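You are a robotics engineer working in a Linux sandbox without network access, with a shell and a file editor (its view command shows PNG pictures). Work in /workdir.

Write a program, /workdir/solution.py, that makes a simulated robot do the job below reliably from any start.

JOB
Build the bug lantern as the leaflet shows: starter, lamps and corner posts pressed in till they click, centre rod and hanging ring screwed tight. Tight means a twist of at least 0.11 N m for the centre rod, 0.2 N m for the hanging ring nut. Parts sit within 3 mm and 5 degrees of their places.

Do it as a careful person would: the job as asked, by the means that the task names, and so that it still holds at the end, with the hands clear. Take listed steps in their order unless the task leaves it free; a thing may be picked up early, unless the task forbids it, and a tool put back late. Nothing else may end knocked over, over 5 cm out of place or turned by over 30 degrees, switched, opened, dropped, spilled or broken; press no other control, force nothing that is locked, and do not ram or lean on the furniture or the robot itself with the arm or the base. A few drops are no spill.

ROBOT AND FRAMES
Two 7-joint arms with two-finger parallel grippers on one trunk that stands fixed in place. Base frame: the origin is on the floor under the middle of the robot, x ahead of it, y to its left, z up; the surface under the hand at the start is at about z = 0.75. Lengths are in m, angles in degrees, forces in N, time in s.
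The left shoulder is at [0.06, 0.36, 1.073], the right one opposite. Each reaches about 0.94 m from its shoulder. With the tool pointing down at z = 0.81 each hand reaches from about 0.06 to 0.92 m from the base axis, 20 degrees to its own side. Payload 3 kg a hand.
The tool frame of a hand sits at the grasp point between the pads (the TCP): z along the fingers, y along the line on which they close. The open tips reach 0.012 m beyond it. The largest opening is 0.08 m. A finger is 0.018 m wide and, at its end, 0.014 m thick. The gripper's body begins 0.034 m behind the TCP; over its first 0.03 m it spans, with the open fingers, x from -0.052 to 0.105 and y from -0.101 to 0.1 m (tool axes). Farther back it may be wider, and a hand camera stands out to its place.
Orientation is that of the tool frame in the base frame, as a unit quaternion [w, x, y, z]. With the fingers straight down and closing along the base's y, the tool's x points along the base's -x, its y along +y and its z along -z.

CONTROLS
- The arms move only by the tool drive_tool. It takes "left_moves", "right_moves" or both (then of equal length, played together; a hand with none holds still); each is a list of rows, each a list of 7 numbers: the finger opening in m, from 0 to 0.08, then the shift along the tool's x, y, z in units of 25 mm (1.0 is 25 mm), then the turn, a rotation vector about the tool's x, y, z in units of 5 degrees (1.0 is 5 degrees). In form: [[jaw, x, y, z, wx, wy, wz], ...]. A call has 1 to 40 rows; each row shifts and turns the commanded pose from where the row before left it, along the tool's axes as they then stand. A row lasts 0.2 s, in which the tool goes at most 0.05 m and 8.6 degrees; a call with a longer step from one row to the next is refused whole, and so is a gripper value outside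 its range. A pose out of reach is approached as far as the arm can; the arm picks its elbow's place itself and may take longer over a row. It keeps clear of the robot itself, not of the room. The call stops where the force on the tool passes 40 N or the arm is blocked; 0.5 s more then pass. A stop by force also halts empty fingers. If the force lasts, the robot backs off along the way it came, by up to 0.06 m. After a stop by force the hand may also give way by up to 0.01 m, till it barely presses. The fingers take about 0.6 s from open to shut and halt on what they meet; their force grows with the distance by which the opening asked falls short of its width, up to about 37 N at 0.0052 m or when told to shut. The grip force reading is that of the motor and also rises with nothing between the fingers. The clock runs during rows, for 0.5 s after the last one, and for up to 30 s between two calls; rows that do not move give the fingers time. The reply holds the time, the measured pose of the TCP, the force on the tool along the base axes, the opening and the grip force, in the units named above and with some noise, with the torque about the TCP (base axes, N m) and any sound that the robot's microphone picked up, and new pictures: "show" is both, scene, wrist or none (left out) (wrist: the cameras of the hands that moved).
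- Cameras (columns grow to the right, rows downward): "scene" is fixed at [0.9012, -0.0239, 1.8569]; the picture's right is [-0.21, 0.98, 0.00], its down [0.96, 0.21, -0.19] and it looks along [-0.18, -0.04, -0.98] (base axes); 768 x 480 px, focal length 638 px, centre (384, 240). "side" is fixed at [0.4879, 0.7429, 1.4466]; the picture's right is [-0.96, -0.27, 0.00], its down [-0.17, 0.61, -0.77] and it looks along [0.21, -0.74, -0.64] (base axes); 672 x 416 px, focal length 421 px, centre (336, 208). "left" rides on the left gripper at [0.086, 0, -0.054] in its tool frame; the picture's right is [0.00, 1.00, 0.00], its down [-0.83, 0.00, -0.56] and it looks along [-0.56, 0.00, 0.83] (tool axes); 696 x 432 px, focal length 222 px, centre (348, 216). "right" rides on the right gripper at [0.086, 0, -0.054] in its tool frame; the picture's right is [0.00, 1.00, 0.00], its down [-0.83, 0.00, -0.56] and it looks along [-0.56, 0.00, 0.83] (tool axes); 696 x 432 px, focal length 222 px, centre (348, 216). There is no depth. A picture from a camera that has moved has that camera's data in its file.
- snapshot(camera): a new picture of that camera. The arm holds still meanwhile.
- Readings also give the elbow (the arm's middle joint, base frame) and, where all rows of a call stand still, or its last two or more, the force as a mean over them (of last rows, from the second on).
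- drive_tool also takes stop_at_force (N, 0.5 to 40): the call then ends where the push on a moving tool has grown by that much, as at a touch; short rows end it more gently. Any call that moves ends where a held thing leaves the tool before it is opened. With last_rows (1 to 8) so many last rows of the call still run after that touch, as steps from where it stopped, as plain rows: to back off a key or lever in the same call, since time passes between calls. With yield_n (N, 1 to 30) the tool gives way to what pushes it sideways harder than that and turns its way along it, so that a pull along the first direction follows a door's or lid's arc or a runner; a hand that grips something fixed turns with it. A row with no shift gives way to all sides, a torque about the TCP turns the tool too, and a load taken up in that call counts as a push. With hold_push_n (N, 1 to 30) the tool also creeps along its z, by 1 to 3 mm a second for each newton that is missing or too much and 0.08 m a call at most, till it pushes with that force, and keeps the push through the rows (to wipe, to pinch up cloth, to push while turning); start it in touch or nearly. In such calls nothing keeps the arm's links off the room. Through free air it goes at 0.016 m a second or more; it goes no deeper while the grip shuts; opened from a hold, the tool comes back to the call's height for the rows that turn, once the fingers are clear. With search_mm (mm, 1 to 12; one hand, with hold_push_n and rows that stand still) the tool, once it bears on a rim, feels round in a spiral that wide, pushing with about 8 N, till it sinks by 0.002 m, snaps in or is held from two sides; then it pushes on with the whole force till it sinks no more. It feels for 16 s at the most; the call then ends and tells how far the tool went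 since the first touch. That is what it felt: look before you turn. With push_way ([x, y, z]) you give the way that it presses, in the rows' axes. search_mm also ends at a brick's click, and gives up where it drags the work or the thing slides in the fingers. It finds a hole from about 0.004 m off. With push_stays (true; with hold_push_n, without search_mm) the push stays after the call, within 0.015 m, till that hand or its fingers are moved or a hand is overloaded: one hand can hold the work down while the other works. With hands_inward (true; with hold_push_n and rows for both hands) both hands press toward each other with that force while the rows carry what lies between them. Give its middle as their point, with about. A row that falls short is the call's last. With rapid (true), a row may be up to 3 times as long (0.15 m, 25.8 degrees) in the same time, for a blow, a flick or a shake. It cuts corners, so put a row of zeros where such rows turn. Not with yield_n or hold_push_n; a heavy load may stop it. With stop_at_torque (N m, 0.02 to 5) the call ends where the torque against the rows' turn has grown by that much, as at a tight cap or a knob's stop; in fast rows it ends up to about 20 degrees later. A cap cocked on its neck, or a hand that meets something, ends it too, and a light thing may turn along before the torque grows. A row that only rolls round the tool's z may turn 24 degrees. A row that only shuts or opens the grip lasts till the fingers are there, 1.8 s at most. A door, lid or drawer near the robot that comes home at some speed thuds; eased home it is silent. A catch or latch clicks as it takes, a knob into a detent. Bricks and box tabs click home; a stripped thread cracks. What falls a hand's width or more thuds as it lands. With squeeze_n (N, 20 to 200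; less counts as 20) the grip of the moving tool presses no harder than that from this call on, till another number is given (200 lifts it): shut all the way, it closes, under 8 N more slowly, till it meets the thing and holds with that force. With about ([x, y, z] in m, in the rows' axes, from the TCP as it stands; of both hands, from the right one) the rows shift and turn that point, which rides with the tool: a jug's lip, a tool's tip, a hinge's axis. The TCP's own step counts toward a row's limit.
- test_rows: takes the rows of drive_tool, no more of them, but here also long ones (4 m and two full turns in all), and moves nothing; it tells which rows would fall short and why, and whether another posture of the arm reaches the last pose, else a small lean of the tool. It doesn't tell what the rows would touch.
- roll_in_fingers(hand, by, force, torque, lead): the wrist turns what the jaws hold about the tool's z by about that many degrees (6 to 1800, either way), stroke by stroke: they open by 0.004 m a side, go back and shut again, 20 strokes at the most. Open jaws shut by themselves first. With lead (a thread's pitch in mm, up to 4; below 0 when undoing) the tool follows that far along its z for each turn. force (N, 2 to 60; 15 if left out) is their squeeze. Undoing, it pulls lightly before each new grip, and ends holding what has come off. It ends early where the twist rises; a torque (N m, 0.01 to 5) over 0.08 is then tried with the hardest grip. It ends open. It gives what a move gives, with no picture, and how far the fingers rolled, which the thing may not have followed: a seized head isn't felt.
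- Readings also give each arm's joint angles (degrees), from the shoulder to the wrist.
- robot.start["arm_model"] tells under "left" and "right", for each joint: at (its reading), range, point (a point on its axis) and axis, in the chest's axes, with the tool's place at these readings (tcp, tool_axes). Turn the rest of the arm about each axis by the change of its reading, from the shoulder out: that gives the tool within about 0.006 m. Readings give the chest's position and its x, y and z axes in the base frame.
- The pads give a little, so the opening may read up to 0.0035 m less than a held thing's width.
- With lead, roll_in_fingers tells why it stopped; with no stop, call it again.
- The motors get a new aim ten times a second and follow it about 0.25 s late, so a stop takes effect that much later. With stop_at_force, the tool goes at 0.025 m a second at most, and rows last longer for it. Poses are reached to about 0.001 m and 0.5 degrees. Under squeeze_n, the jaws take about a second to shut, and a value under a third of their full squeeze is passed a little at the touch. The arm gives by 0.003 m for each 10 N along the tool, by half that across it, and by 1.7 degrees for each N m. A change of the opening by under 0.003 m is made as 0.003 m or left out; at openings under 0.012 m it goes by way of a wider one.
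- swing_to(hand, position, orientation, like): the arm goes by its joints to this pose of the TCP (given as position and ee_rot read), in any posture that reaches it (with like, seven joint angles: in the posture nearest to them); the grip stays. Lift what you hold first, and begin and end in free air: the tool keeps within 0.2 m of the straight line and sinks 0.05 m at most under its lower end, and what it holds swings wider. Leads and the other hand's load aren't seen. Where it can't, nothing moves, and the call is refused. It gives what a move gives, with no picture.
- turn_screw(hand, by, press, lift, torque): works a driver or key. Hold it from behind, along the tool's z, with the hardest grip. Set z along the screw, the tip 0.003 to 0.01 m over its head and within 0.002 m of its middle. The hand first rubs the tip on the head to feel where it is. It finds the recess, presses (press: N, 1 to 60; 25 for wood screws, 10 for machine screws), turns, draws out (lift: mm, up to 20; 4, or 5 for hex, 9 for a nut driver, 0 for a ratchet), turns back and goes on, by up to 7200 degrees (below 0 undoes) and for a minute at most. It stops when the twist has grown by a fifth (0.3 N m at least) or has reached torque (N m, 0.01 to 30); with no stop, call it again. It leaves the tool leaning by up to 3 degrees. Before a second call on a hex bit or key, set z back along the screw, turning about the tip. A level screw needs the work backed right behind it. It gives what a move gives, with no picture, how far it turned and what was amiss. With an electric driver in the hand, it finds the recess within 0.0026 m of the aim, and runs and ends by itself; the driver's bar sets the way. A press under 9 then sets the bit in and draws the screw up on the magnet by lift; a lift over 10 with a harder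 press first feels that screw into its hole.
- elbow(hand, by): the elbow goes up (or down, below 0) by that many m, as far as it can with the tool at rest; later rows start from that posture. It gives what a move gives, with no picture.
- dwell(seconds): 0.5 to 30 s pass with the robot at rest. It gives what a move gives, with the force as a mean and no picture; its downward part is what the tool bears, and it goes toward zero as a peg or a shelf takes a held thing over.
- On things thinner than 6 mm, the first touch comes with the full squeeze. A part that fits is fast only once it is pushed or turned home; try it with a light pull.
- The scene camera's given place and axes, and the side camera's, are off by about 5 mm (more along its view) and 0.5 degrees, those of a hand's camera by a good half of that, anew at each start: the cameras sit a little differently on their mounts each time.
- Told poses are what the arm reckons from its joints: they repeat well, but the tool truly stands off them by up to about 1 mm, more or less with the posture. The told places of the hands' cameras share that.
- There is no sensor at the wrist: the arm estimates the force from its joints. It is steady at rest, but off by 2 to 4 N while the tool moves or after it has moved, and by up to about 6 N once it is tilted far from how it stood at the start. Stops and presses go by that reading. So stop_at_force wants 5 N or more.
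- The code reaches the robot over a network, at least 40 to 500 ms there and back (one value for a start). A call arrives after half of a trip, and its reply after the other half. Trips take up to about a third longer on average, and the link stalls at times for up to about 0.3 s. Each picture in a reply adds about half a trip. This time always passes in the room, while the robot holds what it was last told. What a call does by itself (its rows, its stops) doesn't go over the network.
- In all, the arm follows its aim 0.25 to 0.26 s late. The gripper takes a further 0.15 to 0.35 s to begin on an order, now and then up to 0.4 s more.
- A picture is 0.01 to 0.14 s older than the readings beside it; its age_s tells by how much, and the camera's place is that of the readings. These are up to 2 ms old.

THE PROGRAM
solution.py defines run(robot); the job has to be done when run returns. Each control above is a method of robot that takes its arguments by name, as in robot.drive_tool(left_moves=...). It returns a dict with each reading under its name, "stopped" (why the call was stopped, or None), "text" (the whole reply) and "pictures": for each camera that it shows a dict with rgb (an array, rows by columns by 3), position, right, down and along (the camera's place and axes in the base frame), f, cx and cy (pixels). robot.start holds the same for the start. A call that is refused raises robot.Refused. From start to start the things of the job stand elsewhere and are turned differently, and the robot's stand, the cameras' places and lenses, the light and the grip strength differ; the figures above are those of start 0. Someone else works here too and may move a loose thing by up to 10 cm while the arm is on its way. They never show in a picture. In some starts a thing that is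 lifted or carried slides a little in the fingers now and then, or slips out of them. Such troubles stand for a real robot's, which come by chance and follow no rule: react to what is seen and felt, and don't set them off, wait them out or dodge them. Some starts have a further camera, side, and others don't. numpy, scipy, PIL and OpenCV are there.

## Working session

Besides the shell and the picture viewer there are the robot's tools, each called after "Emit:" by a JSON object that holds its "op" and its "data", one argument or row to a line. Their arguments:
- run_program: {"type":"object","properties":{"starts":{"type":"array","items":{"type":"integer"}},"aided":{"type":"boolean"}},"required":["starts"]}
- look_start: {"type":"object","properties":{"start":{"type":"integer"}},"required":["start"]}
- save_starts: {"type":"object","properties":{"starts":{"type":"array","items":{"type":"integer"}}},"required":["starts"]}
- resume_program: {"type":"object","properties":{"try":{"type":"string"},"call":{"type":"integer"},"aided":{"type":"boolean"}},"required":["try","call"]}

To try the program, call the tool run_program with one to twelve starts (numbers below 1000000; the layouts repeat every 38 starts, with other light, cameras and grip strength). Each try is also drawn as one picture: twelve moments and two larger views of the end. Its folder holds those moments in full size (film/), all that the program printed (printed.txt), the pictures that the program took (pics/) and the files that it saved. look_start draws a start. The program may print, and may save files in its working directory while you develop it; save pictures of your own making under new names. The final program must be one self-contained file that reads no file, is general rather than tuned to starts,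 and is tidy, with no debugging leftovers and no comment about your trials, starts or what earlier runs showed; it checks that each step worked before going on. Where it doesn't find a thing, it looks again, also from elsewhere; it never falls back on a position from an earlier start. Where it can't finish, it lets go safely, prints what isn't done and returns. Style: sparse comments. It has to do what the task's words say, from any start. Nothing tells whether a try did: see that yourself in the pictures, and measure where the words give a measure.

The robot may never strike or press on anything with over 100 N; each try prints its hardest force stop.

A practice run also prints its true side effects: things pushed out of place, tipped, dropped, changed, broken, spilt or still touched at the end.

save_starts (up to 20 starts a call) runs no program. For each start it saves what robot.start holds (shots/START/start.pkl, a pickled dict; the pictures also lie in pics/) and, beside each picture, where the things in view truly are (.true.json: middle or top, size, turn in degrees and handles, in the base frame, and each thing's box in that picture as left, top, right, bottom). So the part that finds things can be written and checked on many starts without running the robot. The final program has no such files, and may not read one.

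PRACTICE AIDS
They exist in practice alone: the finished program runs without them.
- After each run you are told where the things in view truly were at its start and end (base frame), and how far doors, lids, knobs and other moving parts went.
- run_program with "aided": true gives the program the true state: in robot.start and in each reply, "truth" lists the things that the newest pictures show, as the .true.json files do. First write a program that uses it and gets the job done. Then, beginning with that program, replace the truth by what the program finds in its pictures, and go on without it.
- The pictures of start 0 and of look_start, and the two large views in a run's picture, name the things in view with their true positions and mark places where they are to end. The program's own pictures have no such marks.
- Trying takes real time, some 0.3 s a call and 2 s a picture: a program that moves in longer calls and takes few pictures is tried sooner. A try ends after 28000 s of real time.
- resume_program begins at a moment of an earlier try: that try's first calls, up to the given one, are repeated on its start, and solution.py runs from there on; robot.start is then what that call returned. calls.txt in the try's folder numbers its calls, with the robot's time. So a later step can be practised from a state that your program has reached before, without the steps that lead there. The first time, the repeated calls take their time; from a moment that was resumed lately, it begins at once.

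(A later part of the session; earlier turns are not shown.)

```bash
cd /workdir; sed -n 331,700p src/f_job.py; cat src/z_dev.py src/y_drop.py
```

```text
    def drag(self, hand, part, grip):
        goal = grip.at(part.pose)
        hand.open(grip.opening)
        hand.move(above(goal, 20))
        hand.lower(goal, 12, 0)
        stages, pressing = dragged(goal, grip.drag), above(hand.pose, -BEARING)
        hand.move(pressing, *[T @ pressing for T in stages], stride=5)
        part.put(stages[-1] @ part.pose)
        hand.move(shift(-30 * unit(hand.pose[:2, 2]), 70) @ hand.pose)
        note('DRAGGED', np.round(grip.drag), versus(part.kind, part.pose))  # dev
        self.require(part)

    def let_go(self, hand, holder=None):
        hand.part.put(hand.part.pose, holder)
        hand.part = None
        hand.open(hand.grip.release)

    def lay_down(self, hand):
        """Moves the held part to a resting place from which it is easier to take."""
        part = hand.part
        hand.lift(max(0, 30 + self.floor(part, hand.source) - self.floor(part, part.pose)))
        self.sight(hand, [self.look(hand)])
        pose = self.laying(hand)
        if pose is None:
            self.failed.clear()
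            raise Setback(f'there is no place to lay the {part.kind.name}')
        goal = pose @ hand.grip.tool
        note('LAY', part.kind.name, brief(pose))  # dev
        self.travel(hand, above(goal, 25))
        self.sight(hand, [self.look(hand)])
        goal = pose @ hand.grip.tool
        hand.move(above(goal, 12))
        hand.lower(goal, 0, 3)
        self.let_go(hand)
        part.put(self.grounded(part, pose, 100, 30))
        hand.open(hand.grip.opening)
        hand.lift(60)
        self.require(part)

    # ------------------------------------------------------------ fitting

    def line_up(self, hand, watcher, placing):
        """Brings the held part just over its seat. Returns the tool's pose for letting go."""
        part = hand.part
        for _ in range(3):
            self.measure(hand, watcher, placing.holder)
            goal = above(placing.holder.pose @ placing.seat, placing.early) @ inv(part.place)
            if not self.placings(hand, part, [hand.grip], placing.holder, [placing.seat])[0]:
                raise Setback(f'the {part.kind.name} has shifted in the fingers')
            sideways, angle = np.linalg.norm((goal - hand.pose)[:2, 3]), apart(goal, hand.pose)[1]
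            note('  line up', (goal - hand.pose)[:3, 3], round(angle, 1))  # dev
            over = above(goal, part.kind.depth + 8 - placing.early)
            hand.move(over, still=2)
            if max(apart(over, hand.pose)) > 3:
                self.failed.append((hand, goal))
                raise Setback(f'the seat of the {part.kind.name} is out of reach')
            if sideways < 2.5 and angle < 2:
                break
        return goal

    @staticmethod
    def enter(hand, goal, placing, fastening):
        """Lowers the held part into its seat and makes it fast there. Returns whether that worked."""
        part, clicks, idle = hand.part, hand.clicks, hand.force
        beyond, slack = 0 if placing.early else 3, 5 if fastening == 'press' else min(2.7, 0.55 * part.kind.depth)
        short = hand.lower(goal, beyond, slack)
        note('  lowered', round(short, 1))  # dev
        if short > slack and hand.clicks == clicks:
            hand.feel()
            short = hand.lower(above(hand.pose, (goal - hand.pose)[2, 3]), beyond, slack)
            note('  felt', round(short, 1), (hand.pose - goal)[:2, 3])  # dev
        if short > slack:
            return False
        if fastening == 'press':
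            hand.press(clicks, idle)
            note('  pressed', hand.clicks - clicks)  # dev
            return hand.clicks > clicks or hand.tug()
        if fastening == 'screw':
            hand.move(*[spun(above(hand.pose, -1), part.pose[:3, 3], Z, -a) for a in np.linspace(0, FIRST_TURN, 13)])
        return True

    def insert(self, hand, placing):
        part, kind, holder = hand.part, hand.part.kind, placing.holder
        fastening = kind.fastening if holder is self.base else 'loose'
        end = placing.seat @ turn(Z, -FIRST_TURN * (fastening == 'screw'))
        goals = [holder.pose @ seat @ inv(part.place) for seat in (placing.seat, end)]
        log_placing(self, hand, placing)  # dev
        self.travel(hand, above(goals[0], kind.depth + 20))
        watcher = self.watcher(hand, goals) if holder is self.base else None
        for attempt in range(3):
            goal = self.line_up(hand, watcher, placing)
            if self.enter(hand, goal, placing, fastening):
                break
            hand.lift(max(8, (goal - hand.pose)[2, 3] + kind.depth + 8))
        else:
            self.failed.append((hand, goal))
            raise Setback(f'the {kind.name} does not go in')
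        self.let_go(hand, holder)
        part.place, part.turned, part.twists = end, FIRST_TURN, ()
        hand.lift(45)
        if self.showing(part, [self.look(h) for h in (hand, watcher) if h]) < CREDIT:
            self.look_again(part)
        part.done = part.holder is self.base and fastening != 'screw'
        note('DONE' if part.holder is self.base else 'BACK', kind.name)  # dev

    def centre_on(self, hand, part):
        """Looks at the lantern from the opposite side as well, so that the camera's errors cancel out."""
        first = self.base.pose
        hand.roll(STROKE)
        self.confirm(part, [self.look(hand)])
        hand.roll(-STROKE)
        note('  two sides', (first - self.base.pose)[:3, 3])  # dev
        self.base.put(shift((first - self.base.pose)[:3, 3] / 2) @ self.base.pose)

    def run_down(self, hand, part):
        """Turns the held part stroke by stroke until it is nearly home."""
        while True:
            angle = min(STROKE, FREE_RUN - part.turned)
            part.turned += angle
            hand.roll(angle)
            if part.turned >= FREE_RUN:
                return
            part.put(part.pose, self.base)
            hand.open(16 if part.kind.shape is ROD else 44)
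            hand.drive([np.r_[0, 0, PITCH * STROKE / 360, 0, 0, 0]])
            hand.roll(-STROKE)
            hand.open(0)
            part.put(part.pose, hand)

    @staticmethod
    def snug(hand, part, span):
        """Turns the held part on in small steps. The twist is what the torque drops by as the jaws open."""
        for _ in range(int(span / NUDGE)):
            hand.open(0)
            part.turned += NUDGE
            hand.move(spun(hand.pose, hand.pose[:3, 3], Z, -NUDGE), still=2)
            held = hand.torque[2]
            hand.open(hand.grip.release)
            part.twists += (held - hand.torque[2],)
            note('  TWIST', part.turned, round(part.twists[-1], 2), dev_turns())  # dev
            if part.tight:
                part.done = True
                return

    def tighten(self, part):
        """Screws a started part on. The rod's tip is too thin for the last turn, so that is done at its hub."""
        running, (top, hub, *_) = part.turned < FREE_RUN, part.kind.spots
        if running:
            spot, leans, span = top, [0], STROKE
        elif part.kind.shape is ROD:
            spot, leans, span = hub, [45, -45, 52, -52], 3 * NUDGE
        else:
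            spot, leans, span = top, [0], 6 * NUDGE
        hand, grip = self.wrench(part, spot, leans, span)
        self.park(self.other(hand))
        self.approach(hand, part, grip)
        if running:
            self.centre_on(hand, part)
        self.seize(hand, part, grip)
        try:
            if running:
                self.run_down(hand, part)
            else:
                self.snug(hand, part, span)
        finally:
            self.let_go(hand, self.base)
            part.place = above(part.kind.seats[0], -min(THREAD, PITCH * part.turned / 360)) @ turn(Z, yaw_of(part.place))
            hand.lift(45)

    def draw_in_base(self):
        """Slides the base to the near end of the gap between the trays, where both hands reach all of it."""
        middle = (self.rack.pose[:3, 3] + self.tray.pose[:3, 3]) / 2
        pose = self.base.pose
        goal = shift(middle[0] - 55, middle[1], pose[2, 3]) @ turn(Z, 90 * round(yaw_of(pose) / 90))
        if np.linalg.norm((goal - pose)[:2, 3]) < 20:
            return
        ways = [(hand, g) for hand in self.hands for g in self.picks(hand, self.base)]
        hand, grip = min(ways, key=lambda way: way[1].cost)
        self.approach(hand, self.base, grip)
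        self.seize(hand, self.base, grip)
        end = goal @ inv(self.base.place)
        try:
            hand.move(shift((hand.pose - end)[0, 3], 0, 0) @ end, end, stride=12)
        finally:
            self.let_go(hand)
            self.base.put(self.grounded(self.base, self.base.pose))
            hand.lift(60)
        self.confirm(self.base, [self.look(hand)])

    def put_in(self, hand, holder):
        """Sets the held part into the base or the rack. Returns whether there was a way to."""
        placing, = self.placings(hand, hand.part, [hand.grip], holder)
        if placing:
            self.insert(hand, placing)
        return bool(placing)

    def carry_on(self, hand):
        """Fits the held part, or moves it on to where it is easier to take."""
        if not self.put_in(hand, self.base):
            meeting = self.meeting(hand)
            if meeting:
                self.hand_over(hand, *meeting)
            elif not self.put_in(hand, self.rack):
                self.lay_down(hand)

    def advance(self, name):
        """Takes the next step toward fitting the parts of this name."""
        parts = [part for part in self.all(name) if not part.done]
        for hand in self.hands:
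            if hand.part:
                return self.carry_on(hand)
        if parts[0].holder is self.base:
            return self.tighten(parts[0])
        if not any(part.known for part in parts):
            self.require(parts[0])
        part, hand, grip = self.choose_pick([part for part in parts if part.known])
        self.approach(hand, part, grip)
        (self.drag if grip.drag else self.seize)(hand, part, grip)

    def take_stock(self):
        """After a setback: looks for what has left the fingers."""
        for hand in self.hands:
            hand.drive([], 2)
            part = hand.part
            if part and hand.gap < 1.2:
                part.put(part.pose)
                hand.part, part.fallen = None, True
                hand.open(30)
                self.require(part)

    def persist(self, step, done=lambda: True, setbacks=14):
        for _ in range(40):
            try:
                if self.shaken:
                    self.take_stock()
                    self.shaken = False
                step()
                if done():
                    return
            except (Setback, self.robot.Refused) as setback:
                note(f'SETBACK: {setback}')  # dev
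                self.shaken, setbacks = True, setbacks - (4 if isinstance(setback, Missing) else 1)
                if setbacks <= 0:
                    raise
        raise Setback('a step does not come to an end')

    def build(self):
        self.persist(self.survey, setbacks=6)
        self.persist(self.draw_in_base)
        for hand in self.hands:
            self.persist(lambda: self.tune(hand))
        for name, count in STEPS.items():
            for left in reversed(range(count)):
                self.persist(lambda: self.advance(name), lambda: sum(not part.done for part in self.all(name)) <= left)

    def withdraw(self):
        for hand in self.hands:
            with contextlib.suppress(Setback, self.robot.Refused):
                if hand.part and not self.put_in(hand, self.rack):
                    self.lay_down(hand)
            with contextlib.suppress(Setback, self.robot.Refused):
                if hand.part:
                    hand.lower(above(hand.pose, TABLE + 15 - hand.pose[2, 3]), 0, 3)
                    self.let_go(hand)
                self.park(hand)


def run(robot):
    job = Job(robot)
    try:
        job.build()
    except (Setback, robot.Refused) as setback:
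        undone = [part.kind.name for part in job.parts if not part.done]
        print(f'Stopped: {setback}. Not fitted: {", ".join(undone)}.')
    job.withdraw()


# ================================================================ development hooks
import pickle, time, traceback, sys, os
np.set_printoptions(precision=1, suppress=True, linewidth=220)
LOG, DUMP, W0, SPY, CAP = None, None, time.time(), None, 3300
TRUE_NAMES = {'base': 'bug lantern base', 'roof': 'lantern roof', 'starter': 'lamp starter', 'lamp': 'violet lamp'}


def note(*a):
    print('%5.0f %5.0f %4.0f' % (time.time() - W0, SPY.t if SPY else 0, time.process_time()), *a, file=LOG, flush=True)


def brief(T):
    return '%s z%s yaw %.1f' % (T[:3, 3], (T[:3, 2] * 100).round().astype(int), yaw_of(T))


def versus(kind, pose):
    if pose is None or not SPY:
        return ''
    mid = apply(pose, kind.shape.middle)
    ts = [t for t in SPY.truth or [] if t['name'] == TRUE_NAMES.get(kind.name, kind.name)]
    if not ts:
        return ''
    t = min(ts, key=lambda t: np.linalg.norm(1000 * np.array(t['centre']) - mid))
    return 'ERR %s tilt %.1f/%s yaw %.1f/%s' % (mid - 1000 * np.array(t['centre']), angle_between(pose[:3, 2], Z), t['tilt'], yaw_of(pose), t['yaw'])


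def log_view(job, hand, view):
    if DUMP:
        pic = dict(SPY.picture)
        pic['rgb'] = cv2.imencode('.png', pic['rgb'])[1].tobytes()
        state = [(t.kind.name, t.pose if t.known else None, getattr(t.holder, 'name', None) or (t.holder.kind.name if t.holder else None)) for t in job.things]
        pickle.dump(dict(pic=pic, hand=hand.name, gap=hand.gap, mount=hand.camera.mount, wood=hand.camera.wood, state=state, truth=SPY.truth, t=SPY.t,
                         other=(job.other(hand).pose, job.other(hand).gap)), DUMP)
        DUMP.flush()
    SPY.views += 1
    note('  view', SPY.views - 1, hand.name)


def log_fit(job, thing, pose, credit, tag='refit'):
    note(' ', tag, thing.kind.name, '%.2f' % credit, '' if pose is None else brief(pose), versus(thing.kind, pose))


def log_mounts(job):
    for h in job.hands:
        note('mount', h.name, untwist(inv(MOUNT) @ h.camera.mount).round(2).tolist())


def log_sight(job, hand, k, T, q):
    note('  sight%d %.2f' % (k, q), untwist(inv(hand.pose) @ T @ inv(hand.taken)), versus(hand.part.kind, T))


def grip_text(g):
    return 'spot(%g,%g,w%g) at %s along %s x %s skew %g drag %s cost %.1f' % (g.spot.x, g.spot.z, g.spot.width, g.tool[:3, 3], (100 * g.tool[:3, 2]).round(), (100 * g.tool[:3, 0]).round(), g.skew, g.drag and np.round(g.drag), g.cost) + (' SCOOP open %.0f' % g.opening if g.scoop else '')


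def log_pick(job, hand, part, grip):
    T = grip.at(part.pose)
    note('PICK', part.kind.name, hand.name, grip_text(grip), 'lean %.0f' % angle_between(T[:3, 2], -Z), hand.arm.solve(T[None])[0][0].round())


def log_placing(job, hand, p):
    T = above(p.holder.pose @ p.seat, p.early) @ inv(hand.part.place)
    note('PLACE', hand.part.kind.name, hand.name, p.seat[:3, 3], 'early', p.early, 'cost %.1f' % p.cost, 'lean %.0f' % angle_between(T[:3, 2], -Z),
         'room %.1f' % room(skin_of(job.bodies(hand.part)), T, hand.grip.release), hand.arm.solve(T[None])[0][0].round())


def dev_turns():
    return [(t['name'][-4:], t['yaw'], round(1000 * t['centre'][2])) for t in SPY.truth or [] if t['name'] in ('bug lantern base', 'centre rod') or 'ring' in t['name']]


class Spy:
    def __init__(s, robot):
        s.robot, s.start, s.Refused, s.t, s.truth, s.views, s.n = robot, robot.start, robot.Refused, 0, robot.start.get('truth'), 0, 0
        s.all_truth, s.tcps = {}, [np.zeros(3)]
        s.learn()

    def learn(s, r=None):
        tcps = [1000 * np.array(r[h + '_position']) for h in ('left', 'right')] if r and 'left_position' in r else s.tcps
        s.tcps = tcps
        for t in s.truth or []:
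            c, old = 1000 * np.array(t['centre']), s.all_truth.setdefault(t['name'], [])
            if not any(np.linalg.norm(c - o) < 8 for o in old):
                if old and min(np.linalg.norm(c - p) for p in tcps) > 125:
                    note('JUMP', t['name'], c, t['yaw'], t['tilt'], 'nearest before', min(old, key=lambda o: np.linalg.norm(c - o)))
                old.append(c)

    def __getattr__(s, name):
        def call(**k):
            s.n += 1
            try:
                r = getattr(s.robot, name)(**k)
            except s.Refused as e:
                note('    REFUSED', name, e)
                raise
            s.truth, s.t = r.get('truth', s.truth), r.get('time_s', s.t)
            s.learn(r)
            if s.t > CAP:
                raise TimeoutError
            if name == 'snapshot':
                s.picture = r['pictures'][k['camera']]
            elif name == 'test_rows':
                note('    #%d test' % s.n, r['text'][:200])
            else:
                h = k.get('hand') or ('left' if 'left_moves' in k else 'right')
                opts = {a: b for a, b in k.items() if not a.endswith('moves') and a not in ('hand', 'position', 'orientation', 'like')}
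                extra = {a: b for a, b in r.items() if a in ('heard', 'fingers rolled', 'strokes', 'stops so far', h + '_mean force') or (name == 'roll_in_fingers' and not a.startswith(('left', 'right', 'chest', 'tr', 'te', 'pi', 'ti')))}
                note('    #%d' % s.n, h[0], name[:5], len(k.get(h + '_moves', [])), opts or '', 1000 * np.array(r[h + '_position']), 'q', np.array(r[h + '_joint angles']).round().astype(int),
                     'F', r[h + '_wrist_force'], 'T', r[h + '_torque'], 'gap %.1f/%.0f' % (1000 * r[h + '_finger_gap'], r[h + '_grasp_force']), (r['stopped'] or '')[:130], extra or '')
            return r
        return call


def dev_run(robot, only=None, files=True):
    global LOG, DUMP, SPY
    if files:
        LOG, DUMP = open('log.txt', 'w'), open('views.pkl', 'wb')
    SPY = Spy(robot)
    job = Job(SPY)
    persist, advance = job.persist, job.advance

    def skipping(step, done=lambda: True, setbacks=14):
        try:
            persist(step, done, setbacks)
        except StopIteration:
            pass

    def filtered(name):
        if only and not only(job, name):
            raise StopIteration
        advance(name)
    job.persist, job.advance = skipping, filtered
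    try:
        try:
            job.build()
        except (Setback, robot.Refused) as e:
            note('GAVE UP', e)
        job.withdraw()
        note('FINISHED', [p.kind.name for p in job.parts if not p.done])
    except Exception:
        note('CRASH', traceback.format_exc())
    return job


def run(robot):
    dev_run(robot)

# ================================================================ practice: parts are let fall on purpose
def which_start(robot):
    for n in range(40):
        d = pickle.load(open(f'/workdir/shots/{n}/start.pkl', 'rb'))
        if all(np.allclose(d[k], robot.start[k], atol=2e-4) for k in ('left_position', 'right_position')) and np.allclose(d['pictures']['scene']['position'], robot.start['pictures']['scene']['position'], atol=1e-4):
            return n


def save_state(job, tag):
    holders = job.things + job.hands
    start = {k: v for k, v in job.robot.start.items() if k in ('arm_model', 'chest position', 'chest axes')}
    pickle.dump(dict(start=start, things=[(t.place, t.holder and holders.index(t.holder), t.done, t.turned) for t in job.things], middle=job.middle, call=SPY.n,
                     cams=[(h.camera.mount, h.camera.wood, h.jaw) for h in job.hands]), open(f'/workdir/tmp/states/{tag}.pkl', 'wb'))
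    note('STATE', tag, 'call', SPY.n)


def load_job(robot, tag):
    global LOG, DUMP, SPY
    LOG, DUMP = open('log.txt', 'w'), open('views.pkl', 'wb')
    S = pickle.load(open(f'/workdir/tmp/states/{tag}.pkl', 'rb'))
    SPY = Spy(robot)
    SPY.start = {**S['start'], **robot.start}
    job = Job(SPY)
    holders = job.things + job.hands
    for t, (t.place, h, t.done, t.turned) in zip(job.things, S['things']):
        t.holder = None if h is None else holders[h]
    for h, (h.camera.mount, h.camera.wood, h.jaw) in zip(job.hands, S['cams']):
        pass
    job.middle = S['middle']
    return job


def let_fall(job, hand, when):
    part = hand.part
    rows = hand.scaled(hand.rows([above(hand.pose, 150)], 44))
    for row in list(rows.values())[0][when:]:
        row[0] = min(0.08, hand.gap / 1000 + 0.03)
    hand.read(job.robot.drive_tool(**rows))
    hand.open(0)
    note('LET FALL', part.kind.name)
```

```bash
cd /workdir/tmp; cat mock.py; cat collect.py; cat drops.py
```

```text
# usage: mock.py [render] starts...
exec(open('/workdir/tmp/dev.py').read())
exec(compile(open('/workdir/src/z_dev.py').read(),'/workdir/src/z_dev.py','exec'))
REV={v:k for k,v in TRUE_NAMES.items()}
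class Mock:
    class Refused(Exception): pass
    def __init__(s,n,render):
        s.d=pickle.load(open(f'/workdir/shots/{n}/start.pkl','rb'));s.render=render;s.t=0;rng=np.random.default_rng(n)
        W=true_world(n);s.things=[Thing(KINDS[REV.get(k,k)],T) for k,v in W.items() for T in v]
        for t in s.things:
            low=apply(t.place,t.kind.shape.skin)[:,2].min()-TABLE
            t.place=above(t.place,(4 if low>2 else 0)-low)
        mid=(W['rack'][0]+W['tray'][0])[:3,3]/2
        s.things.append(Thing(KINDS['leaflet'],at(mid[0]+rng.uniform(205,240),mid[1]+rng.uniform(20,110),750,rng.uniform(-12,12))))
        tree=cKDTree([p for p in skin_of([(t.kind.shape,t.pose) for t in s.things]) if p[2]>756])
        R={**pickle.load(open('/workdir/tmp/ringsA.pkl','rb'))[0],**pickle.load(open('/workdir/tmp/ringsB.pkl','rb'))[0]};T=R[n]
        if n in(1,30): T=shift(np.r_[(apply(W['tray'][0],[100,60,0] if n==1 else [0,-60,0])-apply(T,RING.middle))[:2],0])@T
        T=Planner.grounded(type('P',(),{'parts':[]}),Thing(KINDS['hanging ring']),T,100,30);loc=apply(inv(W['tray'][0]),apply(T,RING.middle));T=above(T,4*(loc[0]<125))
        T=min((shift(d,0)@T for d in rng.normal(size=(200,2))*3),key=lambda P:np.linalg.norm((P-T)[:2,3])+50*(tree.query(apply(P,RING.skin))[0].min()<2.5))
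        s.things.append(Thing(KINDS['hanging ring'],T))
        s.base=[t for t in s.things if t.kind.name=='base'][0]
        s.H={}
        for h in('left','right'):
            H=s.H[h]=Hand(type('R',(),{'start':s.d}),h);H.arm.low,H.arm.high=np.array(s.d['arm_model'][h]['range']).T;H.arm.low[3]=30;H.cmd=H.pose;H.push=0;H.mount=MOUNT@twist(rng.normal(size=6)*[1.8,1.8,3,.2,.2,.2])
        s.start=dict(s.d);s.start['pictures']={h:s.picture(h) for h in s.H};s.start['truth']=s.truth();s.warned=set()
    def truth(s): return [dict(name=TRUE_NAMES.get(t.kind.name,t.kind.name),centre=apply(t.pose,t.kind.shape.middle)/1000,yaw=round(yaw_of(t.pose),1),tilt=round(angle_between(t.pose[:3,2],Z),1)) for t in s.things]
    def picture(s,h):
        H=s.H[h];C=H.pose@MOUNT;rgb=np.full((432,696,3),100,np.uint8)
        if s.render:
            M=H.pose@H.mount;px=np.stack(np.meshgrid(np.arange(696),np.arange(432)),-1).reshape(-1,2)+RNG.uniform(-.4,.4,(696*432,2))
            rays=unit(np.c_[(px-[347.5,215.5])/222,np.ones(len(px))])@M[:3,:3].T
            B=[(t.kind.shape,t.pose) for t in s.things]+[(PALM,H.pose)]+finger_bodies(H.pose,H.gap)+s.H['left' if h=='right' else 'right'].bodies()
            out=[]
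            for r in np.array_split(rays,8):
                d,c,n,o=cast(M[:3,3],r,B);out.append(COLOURS[c]*(0.75+0.3*(n@unit(np.array([-.5,.4,.7]))))[:,None])
            rgb=cv2.GaussianBlur(np.vstack(out).reshape(432,696,3),(0,0),.6).clip(0,255).astype(np.uint8)
        return dict(rgb=rgb,position=C[:3,3]/1000,right=C[:3,0],down=C[:3,1],along=C[:3,2],f=222,cx=348,cy=216)
    def reply(s,stopped=None,**k):
        r=dict(stopped=stopped,text='',time_s=s.t,truth=s.truth(),**k)
        for h,H in s.H.items():
            x,y,z,w=Rotation.from_matrix(H.pose[:3,:3]).as_quat()
            r.update({h+'_position':H.pose[:3,3]/1000,h+'_ee_rot':[w,x,y,z],h+'_joint angles':H.joints,h+'_finger_gap':H.gap/1000,h+'_wrist_force':[0,0,round(1.7*H.push,1)],h+'_torque':[0,0,.35*bool(H.part and getattr(H.part,'spin',0)>2165)],h+'_grasp_force':0})
        return r
    def snapshot(s,camera): s.t+=.4;return dict(pictures={camera:s.picture(camera)},truth=s.truth())
    def test_rows(s,**k): return dict(text='')
    def dwell(s,**k): return s.reply()
    def roll_in_fingers(s,**k): return s.reply()
    def swing_to(s,hand,position,orientation,like):
        note('WARN swing');H=s.H[hand];H.joints=np.array(like);H.cmd=H.pose=H.arm.forward(H.joints[None])[0][0];return s.reply()
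    def warn(s,*a):
        if a[:3] not in s.warned: s.warned.add(a[:3]);note('WARN',*a)
    def drive_tool(s,**k):
        h='left' if 'left_moves' in k else 'right';H=s.H[h];O=s.H['left' if h=='right' else 'right'];rows=k[h+'_moves'];assert 0<len(rows)<=40;s.t+=.6;heard={}
        for row in rows:
            assert all(type(v) is float for v in row) and 0<=row[0]<=.08
            d=np.r_[np.array(row[1:4])*25,np.array(row[4:])*5];assert np.linalg.norm(d[:3])<=50 and np.linalg.norm(d[3:])<=(8.6 if d[:5].any() else 24)
            s.t+=max(.2,np.linalg.norm(d[:3])/25*('stop_at_force' in k))
            jaw=row[0]*1000
            if jaw!=H.jaw: s.t+=.8
            H.jaw=jaw
            if H.part and jaw>H.gap:
                p=H.part;H.part=None
                if p.holder is H:
                    p.put(p.pose)
                    for seat in p.kind.seats:
                        if np.linalg.norm((s.base.pose@seat-p.pose)[:2,3])<3: p.put(above(p.pose,(s.base.pose@seat-p.pose)[2,3]-6*(p.kind.name=='centre rod' and getattr(p,'n',0))) if p.kind.fastening=='screw' else min((s.base.pose@above(seat,-6*(p.kind.name=='centre rod'))@S for S in p.kind.turns),key=lambda T:apart(T,p.pose)[1]));p.n=1;break
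                    else:
                        if p is not s.base: p.put(Planner.grounded(type('P',(),{'parts':[]}),p,p.pose,0,30));low=apply(p.pose,p.kind.shape.skin)[:,2].min()-TABLE;note('  released at',round(low,1));p.put(above(p.pose,(4 if low>3 else 0)-low))
            if not H.part and jaw<1:
                dist,p,spot=min(((np.linalg.norm(apply(t.pose,[sp.x,0,sp.z])-H.pose[:3,3]),t,sp) for t in s.things for sp in t.kind.spots if any(abs((t.pose@S)[:3,1]@H.pose[:3,1])>.66 for S in sp.spins)),key=lambda a:a[0])
                if dist<20:
                    y=max(((p.pose@S)[:3,1] for S in spot.spins),key=lambda y:y@H.pose[:3,1]);P=p.pose
                    if spot.spins is not ROUND: P=spun(P,H.pose[:3,3],unit(np.cross(y,H.pose[:3,1])),angle_between(y,H.pose[:3,1]))
                    P=shift(-H.pose[:3,1]*((apply(P,[spot.x,0,spot.z])-H.pose[:3,3])@H.pose[:3,1]))@P
                    p.put(P,H);H.part=p;H.gap=spot.width;p.clicked=False
            if not H.part: H.gap=jaw
            if not d.any(): continue
            if k.get('hold_push_n') and not H.part:
                p=min(s.things,key=lambda t:np.linalg.norm(apply(t.pose,t.kind.shape.middle)-H.pose[:3,3]));p.put(H.cmd@twist(d)@inv(H.cmd)@p.pose)
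            if H.part and H.part.kind.fastening=='screw' and np.linalg.norm((H.part.pose-s.base.pose)[:2,3])<3: H.part.spin=getattr(H.part,'spin',0)-H.cmd[2,:3]@d[3:]
            H.cmd=H.cmd@twist(d);T=H.cmd;H.push=0
            if k.get('stop_at_force')==6 and not H.part and min(abs(H.gap-20),abs(H.gap-4))<.1 and T[2,3]<782: H.push=782-T[2,3]+2.1;T=above(T,H.push-2.1)
            if H.part and H.part.holder is H and H.part is not s.base:
                P=T@H.part.place
                for seat in H.part.kind.seats:
                    e=(P-s.base.pose@seat)[:3,3]+[0,0,7*(H.part.kind.fastening=='screw' and 'stop_at_force' not in k)]
                    if np.linalg.norm(e[:2])<2.5 and e[2]<0: H.push=-e[2];T=above(T,H.push);break
                if H.push>9 and not H.part.clicked: heard={'heard':'snap'};H.part.clicked=True
            q,miss=H.arm.solve(T[None],H.joints);H.joints=q[0];H.pose=H.arm.forward(q)[0][0]
            if miss[0]>2: s.warn('short',h,round(s.t/10),miss.round(),H.joints.round())
            for t in s.things:
                if t is not H.part and np.linalg.norm(t.pose[:3,3]-H.pose[:3,3])<450:
                    pts=skin_of([(t.kind.shape,t.pose)]);r=room(pts,H.pose,H.gap)
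                    if r<-0.3: s.warn('hand hits',h,t.kind.name,round(r,1))
            if min(headroom(H.pose,H.gap))<0: s.warn('table',h,0)
            r=room(skin_of(O.bodies())[::3],H.pose,H.gap,30)
            if r<5: s.warn('hands meet',h,round(s.t/10),round(r,1))
            if k.get('stop_at_force',40)<40 and H.push>2: H.cmd=H.pose;H.push=0;return s.reply('stopped: force')
        return s.reply(**heard)
render=sys.argv[1]=='render'
if not render:
    def truest(kind,T,taken=()):
        c=[t.pose@S for t in M.things if t.kind.name==kind.name and not any(alike(kind,t.pose,S,10,180) for S in taken) for S in (kind.turns if T is not None else [UP])]
        return c[0] if T is None else min(c,key=lambda P:sum(apart(P,T)))
    search=lambda kind,views,region,others,taken=():(truest(kind,None,taken),1.)
    settle=track=lambda kind,T,*a:(truest(kind,T),1.)
    def fit(shape,T,*a,**k):
        kind=[k for k in KINDS.values() if k.shape is shape][0];return truest(kind,T),.8,None
    calibrate=lambda *a:None
    joined=lambda b:b[0][0]
for n in sys.argv[1+render:]:
    LOG=open(f'/workdir/tmp/mock/{n}.txt','w');W0=time.time()
    ONLY=os.environ.get('ONLY');M=Mock(int(n),render);dev_run(M,ONLY and (lambda job,name:name.split()[-1] in ONLY),files=False);LOG.close()
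    L=open(f'/workdir/tmp/mock/{n}.txt').read().splitlines()
    print(n,"lays",sum("LAY" in l for l in L),'skews',[l.split('skew')[1].split()[0] for l in L if 'PICK' in l and 'skew 0' not in l],'drags',sum('DRAGGED' in l for l in L),L[-1][:150] if L[-1] else L[-2][:150],flush=True)
    for l in L:
        if "WARN" in l or "SETBACK" in l or "GAVE" in l: print('    ',l[:170])
exec(open('/workdir/src/y_drop.py').read())
PLAN = {0: ('wire grid', 0), 1: ('wire grid', 0), 2: ('wire grid', 1), 3: ('wire grid', 1), 4: ('corner post', 0), 5: ('corner post', 2),
        6: ('guard panel', 0), 8: ('guard panel', 0), 9: ('guard panel', 1), 10: ('guard panel', 1), 11: ('guard panel', 2), 12: ('guard panel', 3)}


def run(robot):
    global LOG, DUMP, SPY
    LOG, DUMP = open('log.txt', 'w'), open('views.pkl', 'wb')
    n = which_start(robot)
    SPY = Spy(robot)
    job = Job(SPY)

    def fall(name, when):
        job.persist(lambda: job.advance(name))
        hand, = [h for h in job.hands if h.part]
        part = hand.part
        let_fall(job, hand, when)
        part.put(part.pose)
        hand.part = None
        hand.open(30)
        save_state(job, f'{n}_{name.split()[-1]}')
        job.look_about(hand, part)
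        x, y = part.pose[:2, 3]
        job.look_from(hand, x + 40, y - 90)
        job.look_from(hand, x - 50, y + 90)
        job.look_from(hand, x, y, 240, X)
        note('TRUTH', [t for t in SPY.truth if t['name'] == name])
        job.park(hand)
        part.place, part.done = None, True
    try:
        job.persist(job.survey, setbacks=6)
        job.persist(job.draw_in_base)
        for hand in job.hands:
            job.persist(lambda: job.tune(hand))
        fall('centre rod', 1 + n % 2)
        for name in ('wire grid', 'corner post', 'guard panel'):
            for k in range(STEPS[name]):
                if PLAN[n] == (name, k):
                    fall(name, 1 + n % 2)
                    return
                job.persist(lambda: job.advance(name), lambda: sum(p.done for p in job.all(name)) > k)
    except Exception:
        note('CRASH', traceback.format_exc())
exec(open('/workdir/tmp/rv.py').read())
CASES=[('013_start6','centre rod',[17,18,19,20]),('013_start9','centre rod',[17,18,19,20]),('013_start5','centre rod',[17,18,19,20]),('012_start78','centre rod',[17,18]),
('013_start4','corner post',[-5,-4,-3,-1]),('013_start5','corner post',[-5,-4,-3,-1]),('013_start11','corner post',[38,39]),('013_start10','guard panel',[-5,-4,-3,-1]),('012_start113','guard panel',[102,103]),
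('013_start0','wire grid',[-5,-4,-3,-1]),('013_start2','wire grid',[-5,-4,-3,-1]),('013_start0','centre rod',[17,18,19,20]),('013_start6','guard panel',[-5,-4,-3,-1])]
def case(k):
    name,kind,idx=CASES[k];R=Run(name);idx=[i%len(R) for i in idx];V=[R.view(i) for i in idx];S=R.state(idx[0])
    j=[j for j,(n,T,h) in enumerate(S) if n==kind and T is not None and h is None][0]
    others=R.bodies(idx[0],(j,));taken=[T for i,(n,T,h) in enumerate(S) if n==kind and i!=j and T is not None]
    ts=[t for t in R.rec[idx[-1]]['truth'] if t['name']==kind and all(np.linalg.norm(1000*np.array(t['centre'])-apply(T,KINDS[kind].shape.middle))>8 for T in taken)]
    return R,KINDS[kind],V,S[j][1],others,taken,ts[0] if ts else None
```

```bash
cd /workdir/tmp; cat t75.py t76.py; cat t56.py; cat t54.py; ls ../runs
```

```text
__name__='x'
exec(open('/workdir/tmp/t54.py').read())
exec(open('/workdir/tmp/drops.py').read())
exec(open('/workdir/src/z_dev.py').read());LOG=sys.stdout
def plan(J,part):
    t0=time.process_time()
    try: p,h,g=J.choose_pick([part])
    except Setback as e: print('   ',e,'%.1fs'%(time.process_time()-t0));return
    T=g.at(part.pose);print('   ',h.name,grip_text(g),'spare %.0f'%g.spare,'tool z',(100*T[:3,2]).round(),'%.1fs'%(time.process_time()-t0))
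    if g.drag: return g
    h.pose=T;J.take(h,part,g,T);t0=time.process_time()
    pl,=J.placings(h,part,[h.grip],J.base)
    if pl: print('    direct',pl.cost)
    else:
        m=J.meeting(h);print('    meeting',m and (grip_text(m[0]),brief(m[1])),'%.1fs'%(time.process_time()-t0))
    return g
for k in map(int,sys.argv[1:]):
    R,kind,V,T0,others,taken,t=case(k)
    R,i,J=job_at(CASES[k][0],V[0].rec['t']);J.middle=(J.rack.pose[1,3]+J.tray.pose[1,3])/2
    part=[p for p in J.all(kind.name) if p.holder is None and p.known][0];part.fallen=True
    print(CASES[k],J.seek(part,V,around(T0)),part.holder and part.holder.kind.name,brief(part.pose),t['centre'])
    for p in J.all(kind.name):
        if p is not part and p.holder is J.rack and kind.name=='corner post': p.place=None
    plan(J,part)
sys_argv=__import__('sys').argv;ks=list(map(int,sys_argv[1:]));del sys_argv[1:]
exec(open('/workdir/tmp/t75.py').read())
for k in ks:
    R,kind,V,T0,others,taken,t=case(k)
    R,i,J=job_at(CASES[k][0],V[0].rec['t']);J.middle=(J.rack.pose[1,3]+J.tray.pose[1,3])/2
    part=[p for p in J.all(kind.name) if p.holder is None and p.known][0];part.fallen=True
    J.seek(part,V,around(T0));print('rack',J.rack.pose[:3,3])
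    for p in J.all(kind.name):
        if p is not part and p.holder is J.rack and kind.name=='corner post': p.place=None
    h=J.hands[0];pts=skin_of(J.bodies());pan=skin_of([(p.kind.shape,p.pose) for p in J.all('guard panel')])
    for G in (J.reaches(part),J.touches(part)):
        tools=np.array([g.at(part.pose) for g in G]);q,miss=h.arm.solve(tools);rows=[]
        for g,T,ms in zip(G,tools,miss):
            r=min(room(pts,above(T,z),g.opening) for z in (0,14,40));rows.append((r-ms/3,g,T,ms,r,room(pan,T,g.opening)))
        rows.sort(key=lambda r:-r[0])
        for _,g,T,ms,r,rp in rows[:7]: print('  z',g.spot.z,'skew',g.skew,'spare',g.spare,T[:3,3],100*T[:3,2],100*T[:3,0],'miss %.1f room %.1f panels %.1f'%(ms,r,rp))
        print()
__name__='x';exec(open('/workdir/tmp/t54.py').read())
R={**pickle.load(open('/workdir/tmp/ringsA.pkl','rb'))[0],**pickle.load(open('/workdir/tmp/ringsB.pkl','rb'))[0]}
def world(n):
    d=pickle.load(open(f'/workdir/shots/{n}/start.pkl','rb'));Rb=type('R',(),{'start':d});W=true_world(n)
    H=[Hand(Rb,'left'),Hand(Rb,'right')];mid=(W['rack'][0]+W['tray'][0])[:3,3]/2;rng=np.random.default_rng(n)
    th=[Thing(KINDS['base'],at(mid[0]-55,mid[1],750)),Thing(KINDS['rack'],W['rack'][0]),Thing(KINDS['tray'],W['tray'][0]),Thing(KINDS['leaflet'],at(mid[0]+205,mid[1]+20,750,rng.uniform(-12,12))),Thing(KINDS['roof'],W['lantern roof'][0]),Thing(KINDS['hanging ring'],R[n])]
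    L=[Thing(KINDS['lamp']) for _ in range(2)];P=Planner(H,th+L)
    for part,T in zip(L,W['violet lamp']): part.put(P.grounded(part,T,100))
    return P,L
def play(tag,P,L):
    out=[];t=time.time();L=list(L)
    for step in range(8):
        if not L: break
        try: part,h,g=P.choose_pick(L)
        except Setback as e: out.append('STUCK');break
        if g.drag is None: out.append('grip%d/%.0f'%(g.spot.z,g.cost));L.remove(part);part.place=None;continue
        out.append('drag z%d %s %.0f'%(g.spot.z,np.round(g.drag).astype(int),g.cost));part.put(dragged(g.at(part.pose),np.multiply(g.drag,[1,1,.8]))[-1]@part.pose)
    print(tag,' | '.join(out),'%.0fs'%(time.time()-t),flush=True)
for a in sys.argv[1:]:
    if ':' in a:
        run,t=a.split(':');_,i,J=job_at(run,int(t));play(a,J,[p for p in J.all('lamp') if p.holder is None])
    else: play(a,*world(int(a)))
exec(open('rv.py').read())
np.set_printoptions(precision=0)
def job_at(run,t):
    R=Run(run); i=max(k for k,r in enumerate(R.rec) if r['t']<=t)
    n=int(run.split('start')[1])%38
    d=pickle.load(open(f'/workdir/shots/{n}/start.pkl','rb'))
    J=Job(type('R',(),{'start':d,'Refused':Exception}))
    for th,(name,T,h) in zip(J.things,R.state(i)):
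        th.place,th.holder=T,None
    for th,(name,T,h) in zip(J.things,R.state(i)):
        if h in('base','rack','tray'): th.put(T,getattr(J,h))
    return R,i,J
if __name__=='__main__':
  for run,t in (('011_start40',559),('011_start66',481)):
    R,i,J=job_at(run,t); h=J.hands[1]
    print(run,h.arm.points[0],J.tray.pose[:3,3],yaw_of(J.tray.pose))
    for p in J.all('lamp')+J.all('hanging ring')+J.all('starter'):
        print(p.kind.name,p.holder and p.holder.kind.name,p.pose[:3,3],100*p.pose[:3,2],100*p.pose[:3,0],'in tray',apply(inv(J.tray.pose),apply(p.pose,p.kind.shape.middle)), [ (t['centre'],t['yaw'],t['tilt']) for k in range(8) for t in [R.truth(k,p.kind.name,apply(p.pose,p.kind.shape.middle))] if t][:1])
    p=[p for p in J.all('lamp') if p.holder is None][0]
    m=apply(p.pose,[0,0,61])-h.arm.points[0]
    print('r',np.linalg.norm(m[:2]),'off',angle_between(unit(m[:2]),p.pose[:2,2]))
    G=J.touches(p);tools=np.array([g.at(p.pose) for g in G]);q,miss=h.arm.solve(tools)
    pts=skin_of(J.bodies())
    for g,T,ms in zip(G,tools,miss):
        if ms<8: print(T[:3,3],100*T[:3,2],'miss %.1f'%ms,np.round(headroom(T,g.opening),1),'room %.1f'%room(pts,T,g.opening))
    G=J.reaches(p);tools=np.array([g.at(p.pose) for g in G]);q,miss=h.arm.solve(tools)
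    for k in np.argsort(miss)[:8]:
        g,T=G[k],tools[k];print('grip',g.spot.z,g.skew,T[:3,3],100*T[:3,2],'miss %.1f'%miss[k],np.round(headroom(T,g.opening),1),'room %.1f'%room(pts,T,g.opening))
003_start3
004_start3
005_start3
006_start3
007_start3
007_start7
009_start117
009_start193
009_start231
009_start3
009_start41
009_start79
010_start304
010_start305
010_start307
010_start308
010_start309
010_start311
010_start317
010_start318
010_start326
010_start332
010_start333
010_start340
011_start40
011_start42
011_start45
011_start51
011_start53
011_start59
011_start66
011_start67
011_start68
011_start71
011_start76
011_start77
012_start101
012_start103
012_start104
012_start110
012_start113
012_start78
012_start80
012_start81
012_start82
012_start85
012_start90
012_start98
013_start0
013_start1
013_start10
013_start11
013_start12
013_start2
013_start3
013_start4
013_start5
013_start6
013_start8
013_start9
```

```bash
cd /workdir/tmp; sed -i 's/search=lambda kind,views,region,others,taken=():/search=lambda kind,views,region,others,taken=(),hints=():/' mock.py; export OMP_NUM_THREADS=1; (time ONLY='rod starter lamp' timeout 550 python3 mock.py 0 1 2 3 4 5 6 7 > o1.txt 2>&1) 2>&1 | grep real & (ONLY='rod starter lamp' timeout 550 python3 mock.py 9 34 28 10 11 12 13 14 > o2.txt 2>&1); wait; cat o1.txt o2.txt; grep -c "HAND OVER" mock/{0,1,2,3,4,5,6,7,9,34,28,10,11,12,13,14}.txt | tr '\n' ' '
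```

```text
real	9m10.014s
0 lays 0 skews [] drags 0    13   415   14 FINISHED ['wire grid', 'wire grid', 'corner post', 'corner post', 'corner post', 'corner post', 'guard panel', 'guard panel', 'guard 
1 lays 20 skews [] drags 0   247   880  258 FINISHED ['lamp', 'lamp', 'wire grid', 'wire grid', 'corner post', 'corner post', 'corner post', 'corner post', 'guard panel', 'guard
mock/0.txt:1 mock/1.txt:0 mock/2.txt:1 mock/3.txt:0 mock/4.txt:0 mock/5.txt:0 mock/6.txt:0 mock/7.txt:0 mock/9.txt:1 mock/34.txt:0 mock/28.txt:0 mock/10.txt:0 mock/11.txt:0 mock/12.txt:0 mock/13.txt:0 mock/14.txt:0 
```

```bash
cd /workdir/tmp; grep -v '#\|view\|sight\|refit' mock/1.txt | cut -c1-220 | head -40; echo; tail -5 mock/2.txt | cut -c1-250; echo;  grep -v '#\|view\|sight\|refit' mock/9.txt | cut -c1-220 | tail -12; tail -3 mock/9.txt | cut -c1-250
```

```text
    0   415   14 JUMP guard panel [668. 458. 806.] 0.0 0.0 nearest before [668. 508. 806.]
    0   415   14 JUMP guard panel [668. 408. 806.] 0.0 0.0 nearest before [668. 458. 806.]
    0   415   14 JUMP guard panel [668. 358. 806.] 0.0 0.0 nearest before [668. 408. 806.]
    0   415   14 JUMP wire grid [668. 254. 804.] 0.0 0.0 nearest before [668. 304. 804.]
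    0   415   14 JUMP corner post [795. 340. 814.] 0.0 0.0 nearest before [795. 260. 814.]
    0   415   14 JUMP corner post [795. 420. 814.] 0.0 0.0 nearest before [795. 340. 814.]
    0   415   14 JUMP corner post [795. 500. 814.] 0.0 0.0 nearest before [795. 420. 814.]
    0   415   14 JUMP violet lamp [ 756. -387.  758.] 5.0 92.0 nearest before [ 890. -207.  758.]
    0     0   14   seek base 1.00 [716.  95. 750.] z[  0   0 100] yaw -92.0 ERR [0. 0. 0.] tilt 0.0/0.0 yaw -92.0/-92.0
    1    26   15   seek base 1.00 [716.  95. 750.] z[  0   0 100] yaw -92.0 ERR [0. 0. 0.] tilt 0.0/0.0 yaw -92.0/-92.0
    1    26   15 mount left [0.0, 0.0, 0.0, 0.0, 0.0, 0.0]
    1    26   15 mount right [0.0, 0.0, 0.0, 0.0, 0.0, 0.0]
    1    26   15   seek roof 1.00 [ 657. -124.  754.] z[  0   0 100] yaw 90.0 ERR [0. 0. 0.] tilt 0.0/0.0 yaw 90.0/90.0
    1    26   15   seek rack 1.00 [710. 380. 750.] z[  0   0 100] yaw 0.0 ERR [0. 0. 0.] tilt 0.0/0.0 yaw 0.0/0.0
    1    26   15   seek tray 1.00 [ 700. -178.  750.] z[  0   0 100] yaw 0.0 ERR [0. 0. 0.] tilt 0.0/0.0 yaw 0.0/0.0
    1    26   15   seek leaflet 1.00 [927.9 206.5 750. ] z[  0   0 100] yaw -8.5 ERR [0. 0. 0.] tilt 0.0/0.0 yaw -8.5/-8.5
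    1    26   15   seek roof 1.00 [ 657. -124.  754.] z[  0   0 100] yaw 90.0 ERR [0. 0. 0.] tilt 0.0/0.0 yaw 90.0/90.0
    1    26   15   seek lamp 1.00 [ 896.4 -259.1  759.8] z[-12  99  -3] yaw -83.0 ERR [0. 0. 0.] tilt 92.0/92.0 yaw -83.0/-83.0
    1    26   15   seek lamp 1.00 [ 808.3 -382.4  759.8] z[-100   -9   -3] yaw 5.0 ERR [0. 0. 0.] tilt 92.0/92.0 yaw 5.0/5.0
    1    26   15   seek starter 1.00 [ 610. -302.  754.] z[  0   0 100] yaw 0.0 ERR [0. 0. 0.] tilt 0.0/0.0 yaw 0.0/0.0
    1    26   15   seek hanging ring 1.00 [801.2 -94.4 766. ] z[  -6 -100    0] yaw 176.6 ERR [0. 0. 0.] tilt 90.0/90.0 yaw 176.6/176.6
    1    26   15 PICK base left spot(28,46.5,w67) at [28.   0.  46.5] along [   0.    0. -100.] x [-100.    0.    0.] skew 0 drag None cost 1.2 lean 0 [ 24.  50.  -0.  84.  -0.  46. -68.]
    2    73   16 mount left [0.0, 0.0, 0.0, 0.0, 0.0, 0.0]
    2    73   16 mount right [0.0, 0.0, 0.0, 0.0, 0.0, 0.0]
    3   108   17 mount left [0.0, 0.0, 0.0, 0.0, 0.0, 0.0]
    3   108   17 mount right [0.0, 0.0, 0.0, 0.0, 0.0, 0.0]
    5   113   18 PICK centre rod right spot(0,134,w5) at [  0.   0. 134.] along [  -0.    0. -100.] x [-87. -50.   0.] skew 0 drag None cost 4.6 lean 0 [ 11.  48.   0.  74.   0.  59. -19.]
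    5   118   18   showing centre rod 1.00 ERR [0. 0. 0.] tilt 0.0/0.0 yaw 0.0/0.0
    5   124   18 PLACE centre rod right [ 0.  0. 36.] early 0 cost 3.6 lean 0 room 12.0 [ 38.  46.   0.  73.   0.  62. -52.]
    5   132   19   watcher [ 0.  0.  0. -0.  0. -0.] 1.0
    5   132   19   line up [ -0.   0. -25.] 0.0
    5   135   19   lowered -0.0
    5   141   19   showing centre rod 1.00 ERR [-0. -0.  0.] tilt 0.0/0.0 yaw 0.0/0.0
    5   141   19 DONE centre rod
    5   145   19 PICK centre rod right spot(0,134,w5) at [  0.   0. 134.] along [   0.   -0. -100.] x [87. 50.  0.] skew 0 drag None cost 2.7 lean 0 [  38.   46.    0.   73.    0.   62. -172.]
    6   153   19   showing centre rod 1.00 ERR [-0. -0.  0.] tilt 0.0/0.0 yaw 0.0/0.0
    6   156   19   showing centre rod 1.00 ERR [-0. -0.  0.] tilt 0.0/0.0 yaw 0.0/0.0
    6   159   19   two sides [0. 0. 0.]
    8   263   21 PICK centre rod right spot(0,102,w18.4) at [  0.   0. 102.] along [ 35. -61. -71.] x [ 35. -61.  71.] skew 0 drag None cost 5.9 lean 45 [  65.   46.  -34.  105.  -23.   -8. -127.]
    8   269   21   showing centre rod 1.00 ERR [-0.  -0.   0.1] tilt 0.0/0.0 yaw 80.0/80.0

  284   859  540   view 89 right
  284   863  540     #401 r drive 12  [ 764.5 -188.5  990. ] q [ 58  67 -80  74  65  87 -13] F [0, 0, 0.0] T [0, 0, 0.0] gap 80.0/0  
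  284   863  540   view 90 right
  284   863  540   seek lamp 1.00 [ 898.1 -241.3  759.8] z[34 94 -3] yaw -110.0 ERR [0. 0. 0.] tilt 92.0/92.0 yaw -110.0/-110.0
  284   863  540   refit lamp 1.00 [ 898.1 -241.3  759.8] z[34 94 -3] yaw -110.0 ERR [0. 0. 0.] tilt 92.0/92.0 yaw -110.0/-110.0

  502  1406  500 PICK lamp right spot(0,78,w8) at [-23.5  -0.9  77.2] along [71. 71.  2.] x [-71.  71.  -2.] skew 0 drag [ 13. -27. -51.] cost 66.1 lean 45 [  10.   65.   -0.   79.   -0.   -9. -180.]
  502  1424  500 DRAGGED [ 13. -27. -51.] ERR [ 33.8 -33.3   0. ] tilt 92.0/92.0 yaw 48.6/100.0
  502  1435  500   seek lamp 1.00 [ 854.9 -139.3  759.8] z[ 17 -98  -3] yaw 100.0 ERR [0. 0. 0.] tilt 92.0/92.0 yaw 100.0/100.0
  515  1435  513 PICK lamp right spot(0,78,w8) at [-23.5  -0.9  77.2] along [71. 71.  2.] x [-71.  71.  -2.] skew 0 drag [  5.  -4. -46.] cost 66.1 lean 45 [  10.   65.   -0.   79.   -0.   -9. -180.]
  515  1453  513 DRAGGED [  5.  -4. -46.] ERR [24.1 -8.8  0. ] tilt 92.0/92.0 yaw 54.4/100.0
  515  1464  513   seek lamp 1.00 [ 854.9 -139.3  759.8] z[ 17 -98  -3] yaw 100.0 ERR [0. 0. 0.] tilt 92.0/92.0 yaw 100.0/100.0
  528  1464  526 PICK lamp right spot(0,78,w8) at [-23.5  -0.9  77.2] along [71. 71.  2.] x [-71.  71.  -2.] skew 0 drag [  9.  -2. -36.] cost 66.2 lean 45 [  10.   65.   -0.   79.   -0.   -9. -180.]
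  528  1482  526 DRAGGED [  9.  -2. -36.] ERR [25.1 -5.1  0. ] tilt 92.0/92.0 yaw 63.7/100.0
  528  1493  526   seek lamp 1.00 [ 854.9 -139.3  759.8] z[ 17 -98  -3] yaw 100.0 ERR [0. 0. 0.] tilt 92.0/92.0 yaw 100.0/100.0
  541  1493  538 PICK lamp right spot(0,78,w8) at [-23.5  -0.9  77.2] along [71. 71.  2.] x [-71.  71.  -2.] skew 0 drag [  2.  -3. -58.] cost 66.2 lean 45 [  10.   65.   -0.   79.   -0.   -9. -180.]
  541  1511  539 DRAGGED [  2.  -3. -58.] ERR [ 24.9 -12.    0. ] tilt 92.0/92.0 yaw 42.3/100.0
  541  1522  539   seek lamp 1.00 [ 854.9 -139.3  759.8] z[ 17 -98  -3] yaw 100.0 ERR [0. 0. 0.] tilt 92.0/92.0 yaw 100.0/100.0
  541  1522  539   view 153 right
  541  1522  539   seek lamp 1.00 [ 854.9 -139.3  759.8] z[ 17 -98  -3] yaw 100.0 ERR [0. 0. 0.] tilt 92.0/92.0 yaw 100.0/100.0
  541  1522  539   refit lamp 1.00 [ 854.9 -139.3  759.8] z[ 17 -98  -3] yaw 100.0 ERR [0. 0. 0.] tilt 92.0/92.0 yaw 100.0/100.0
```

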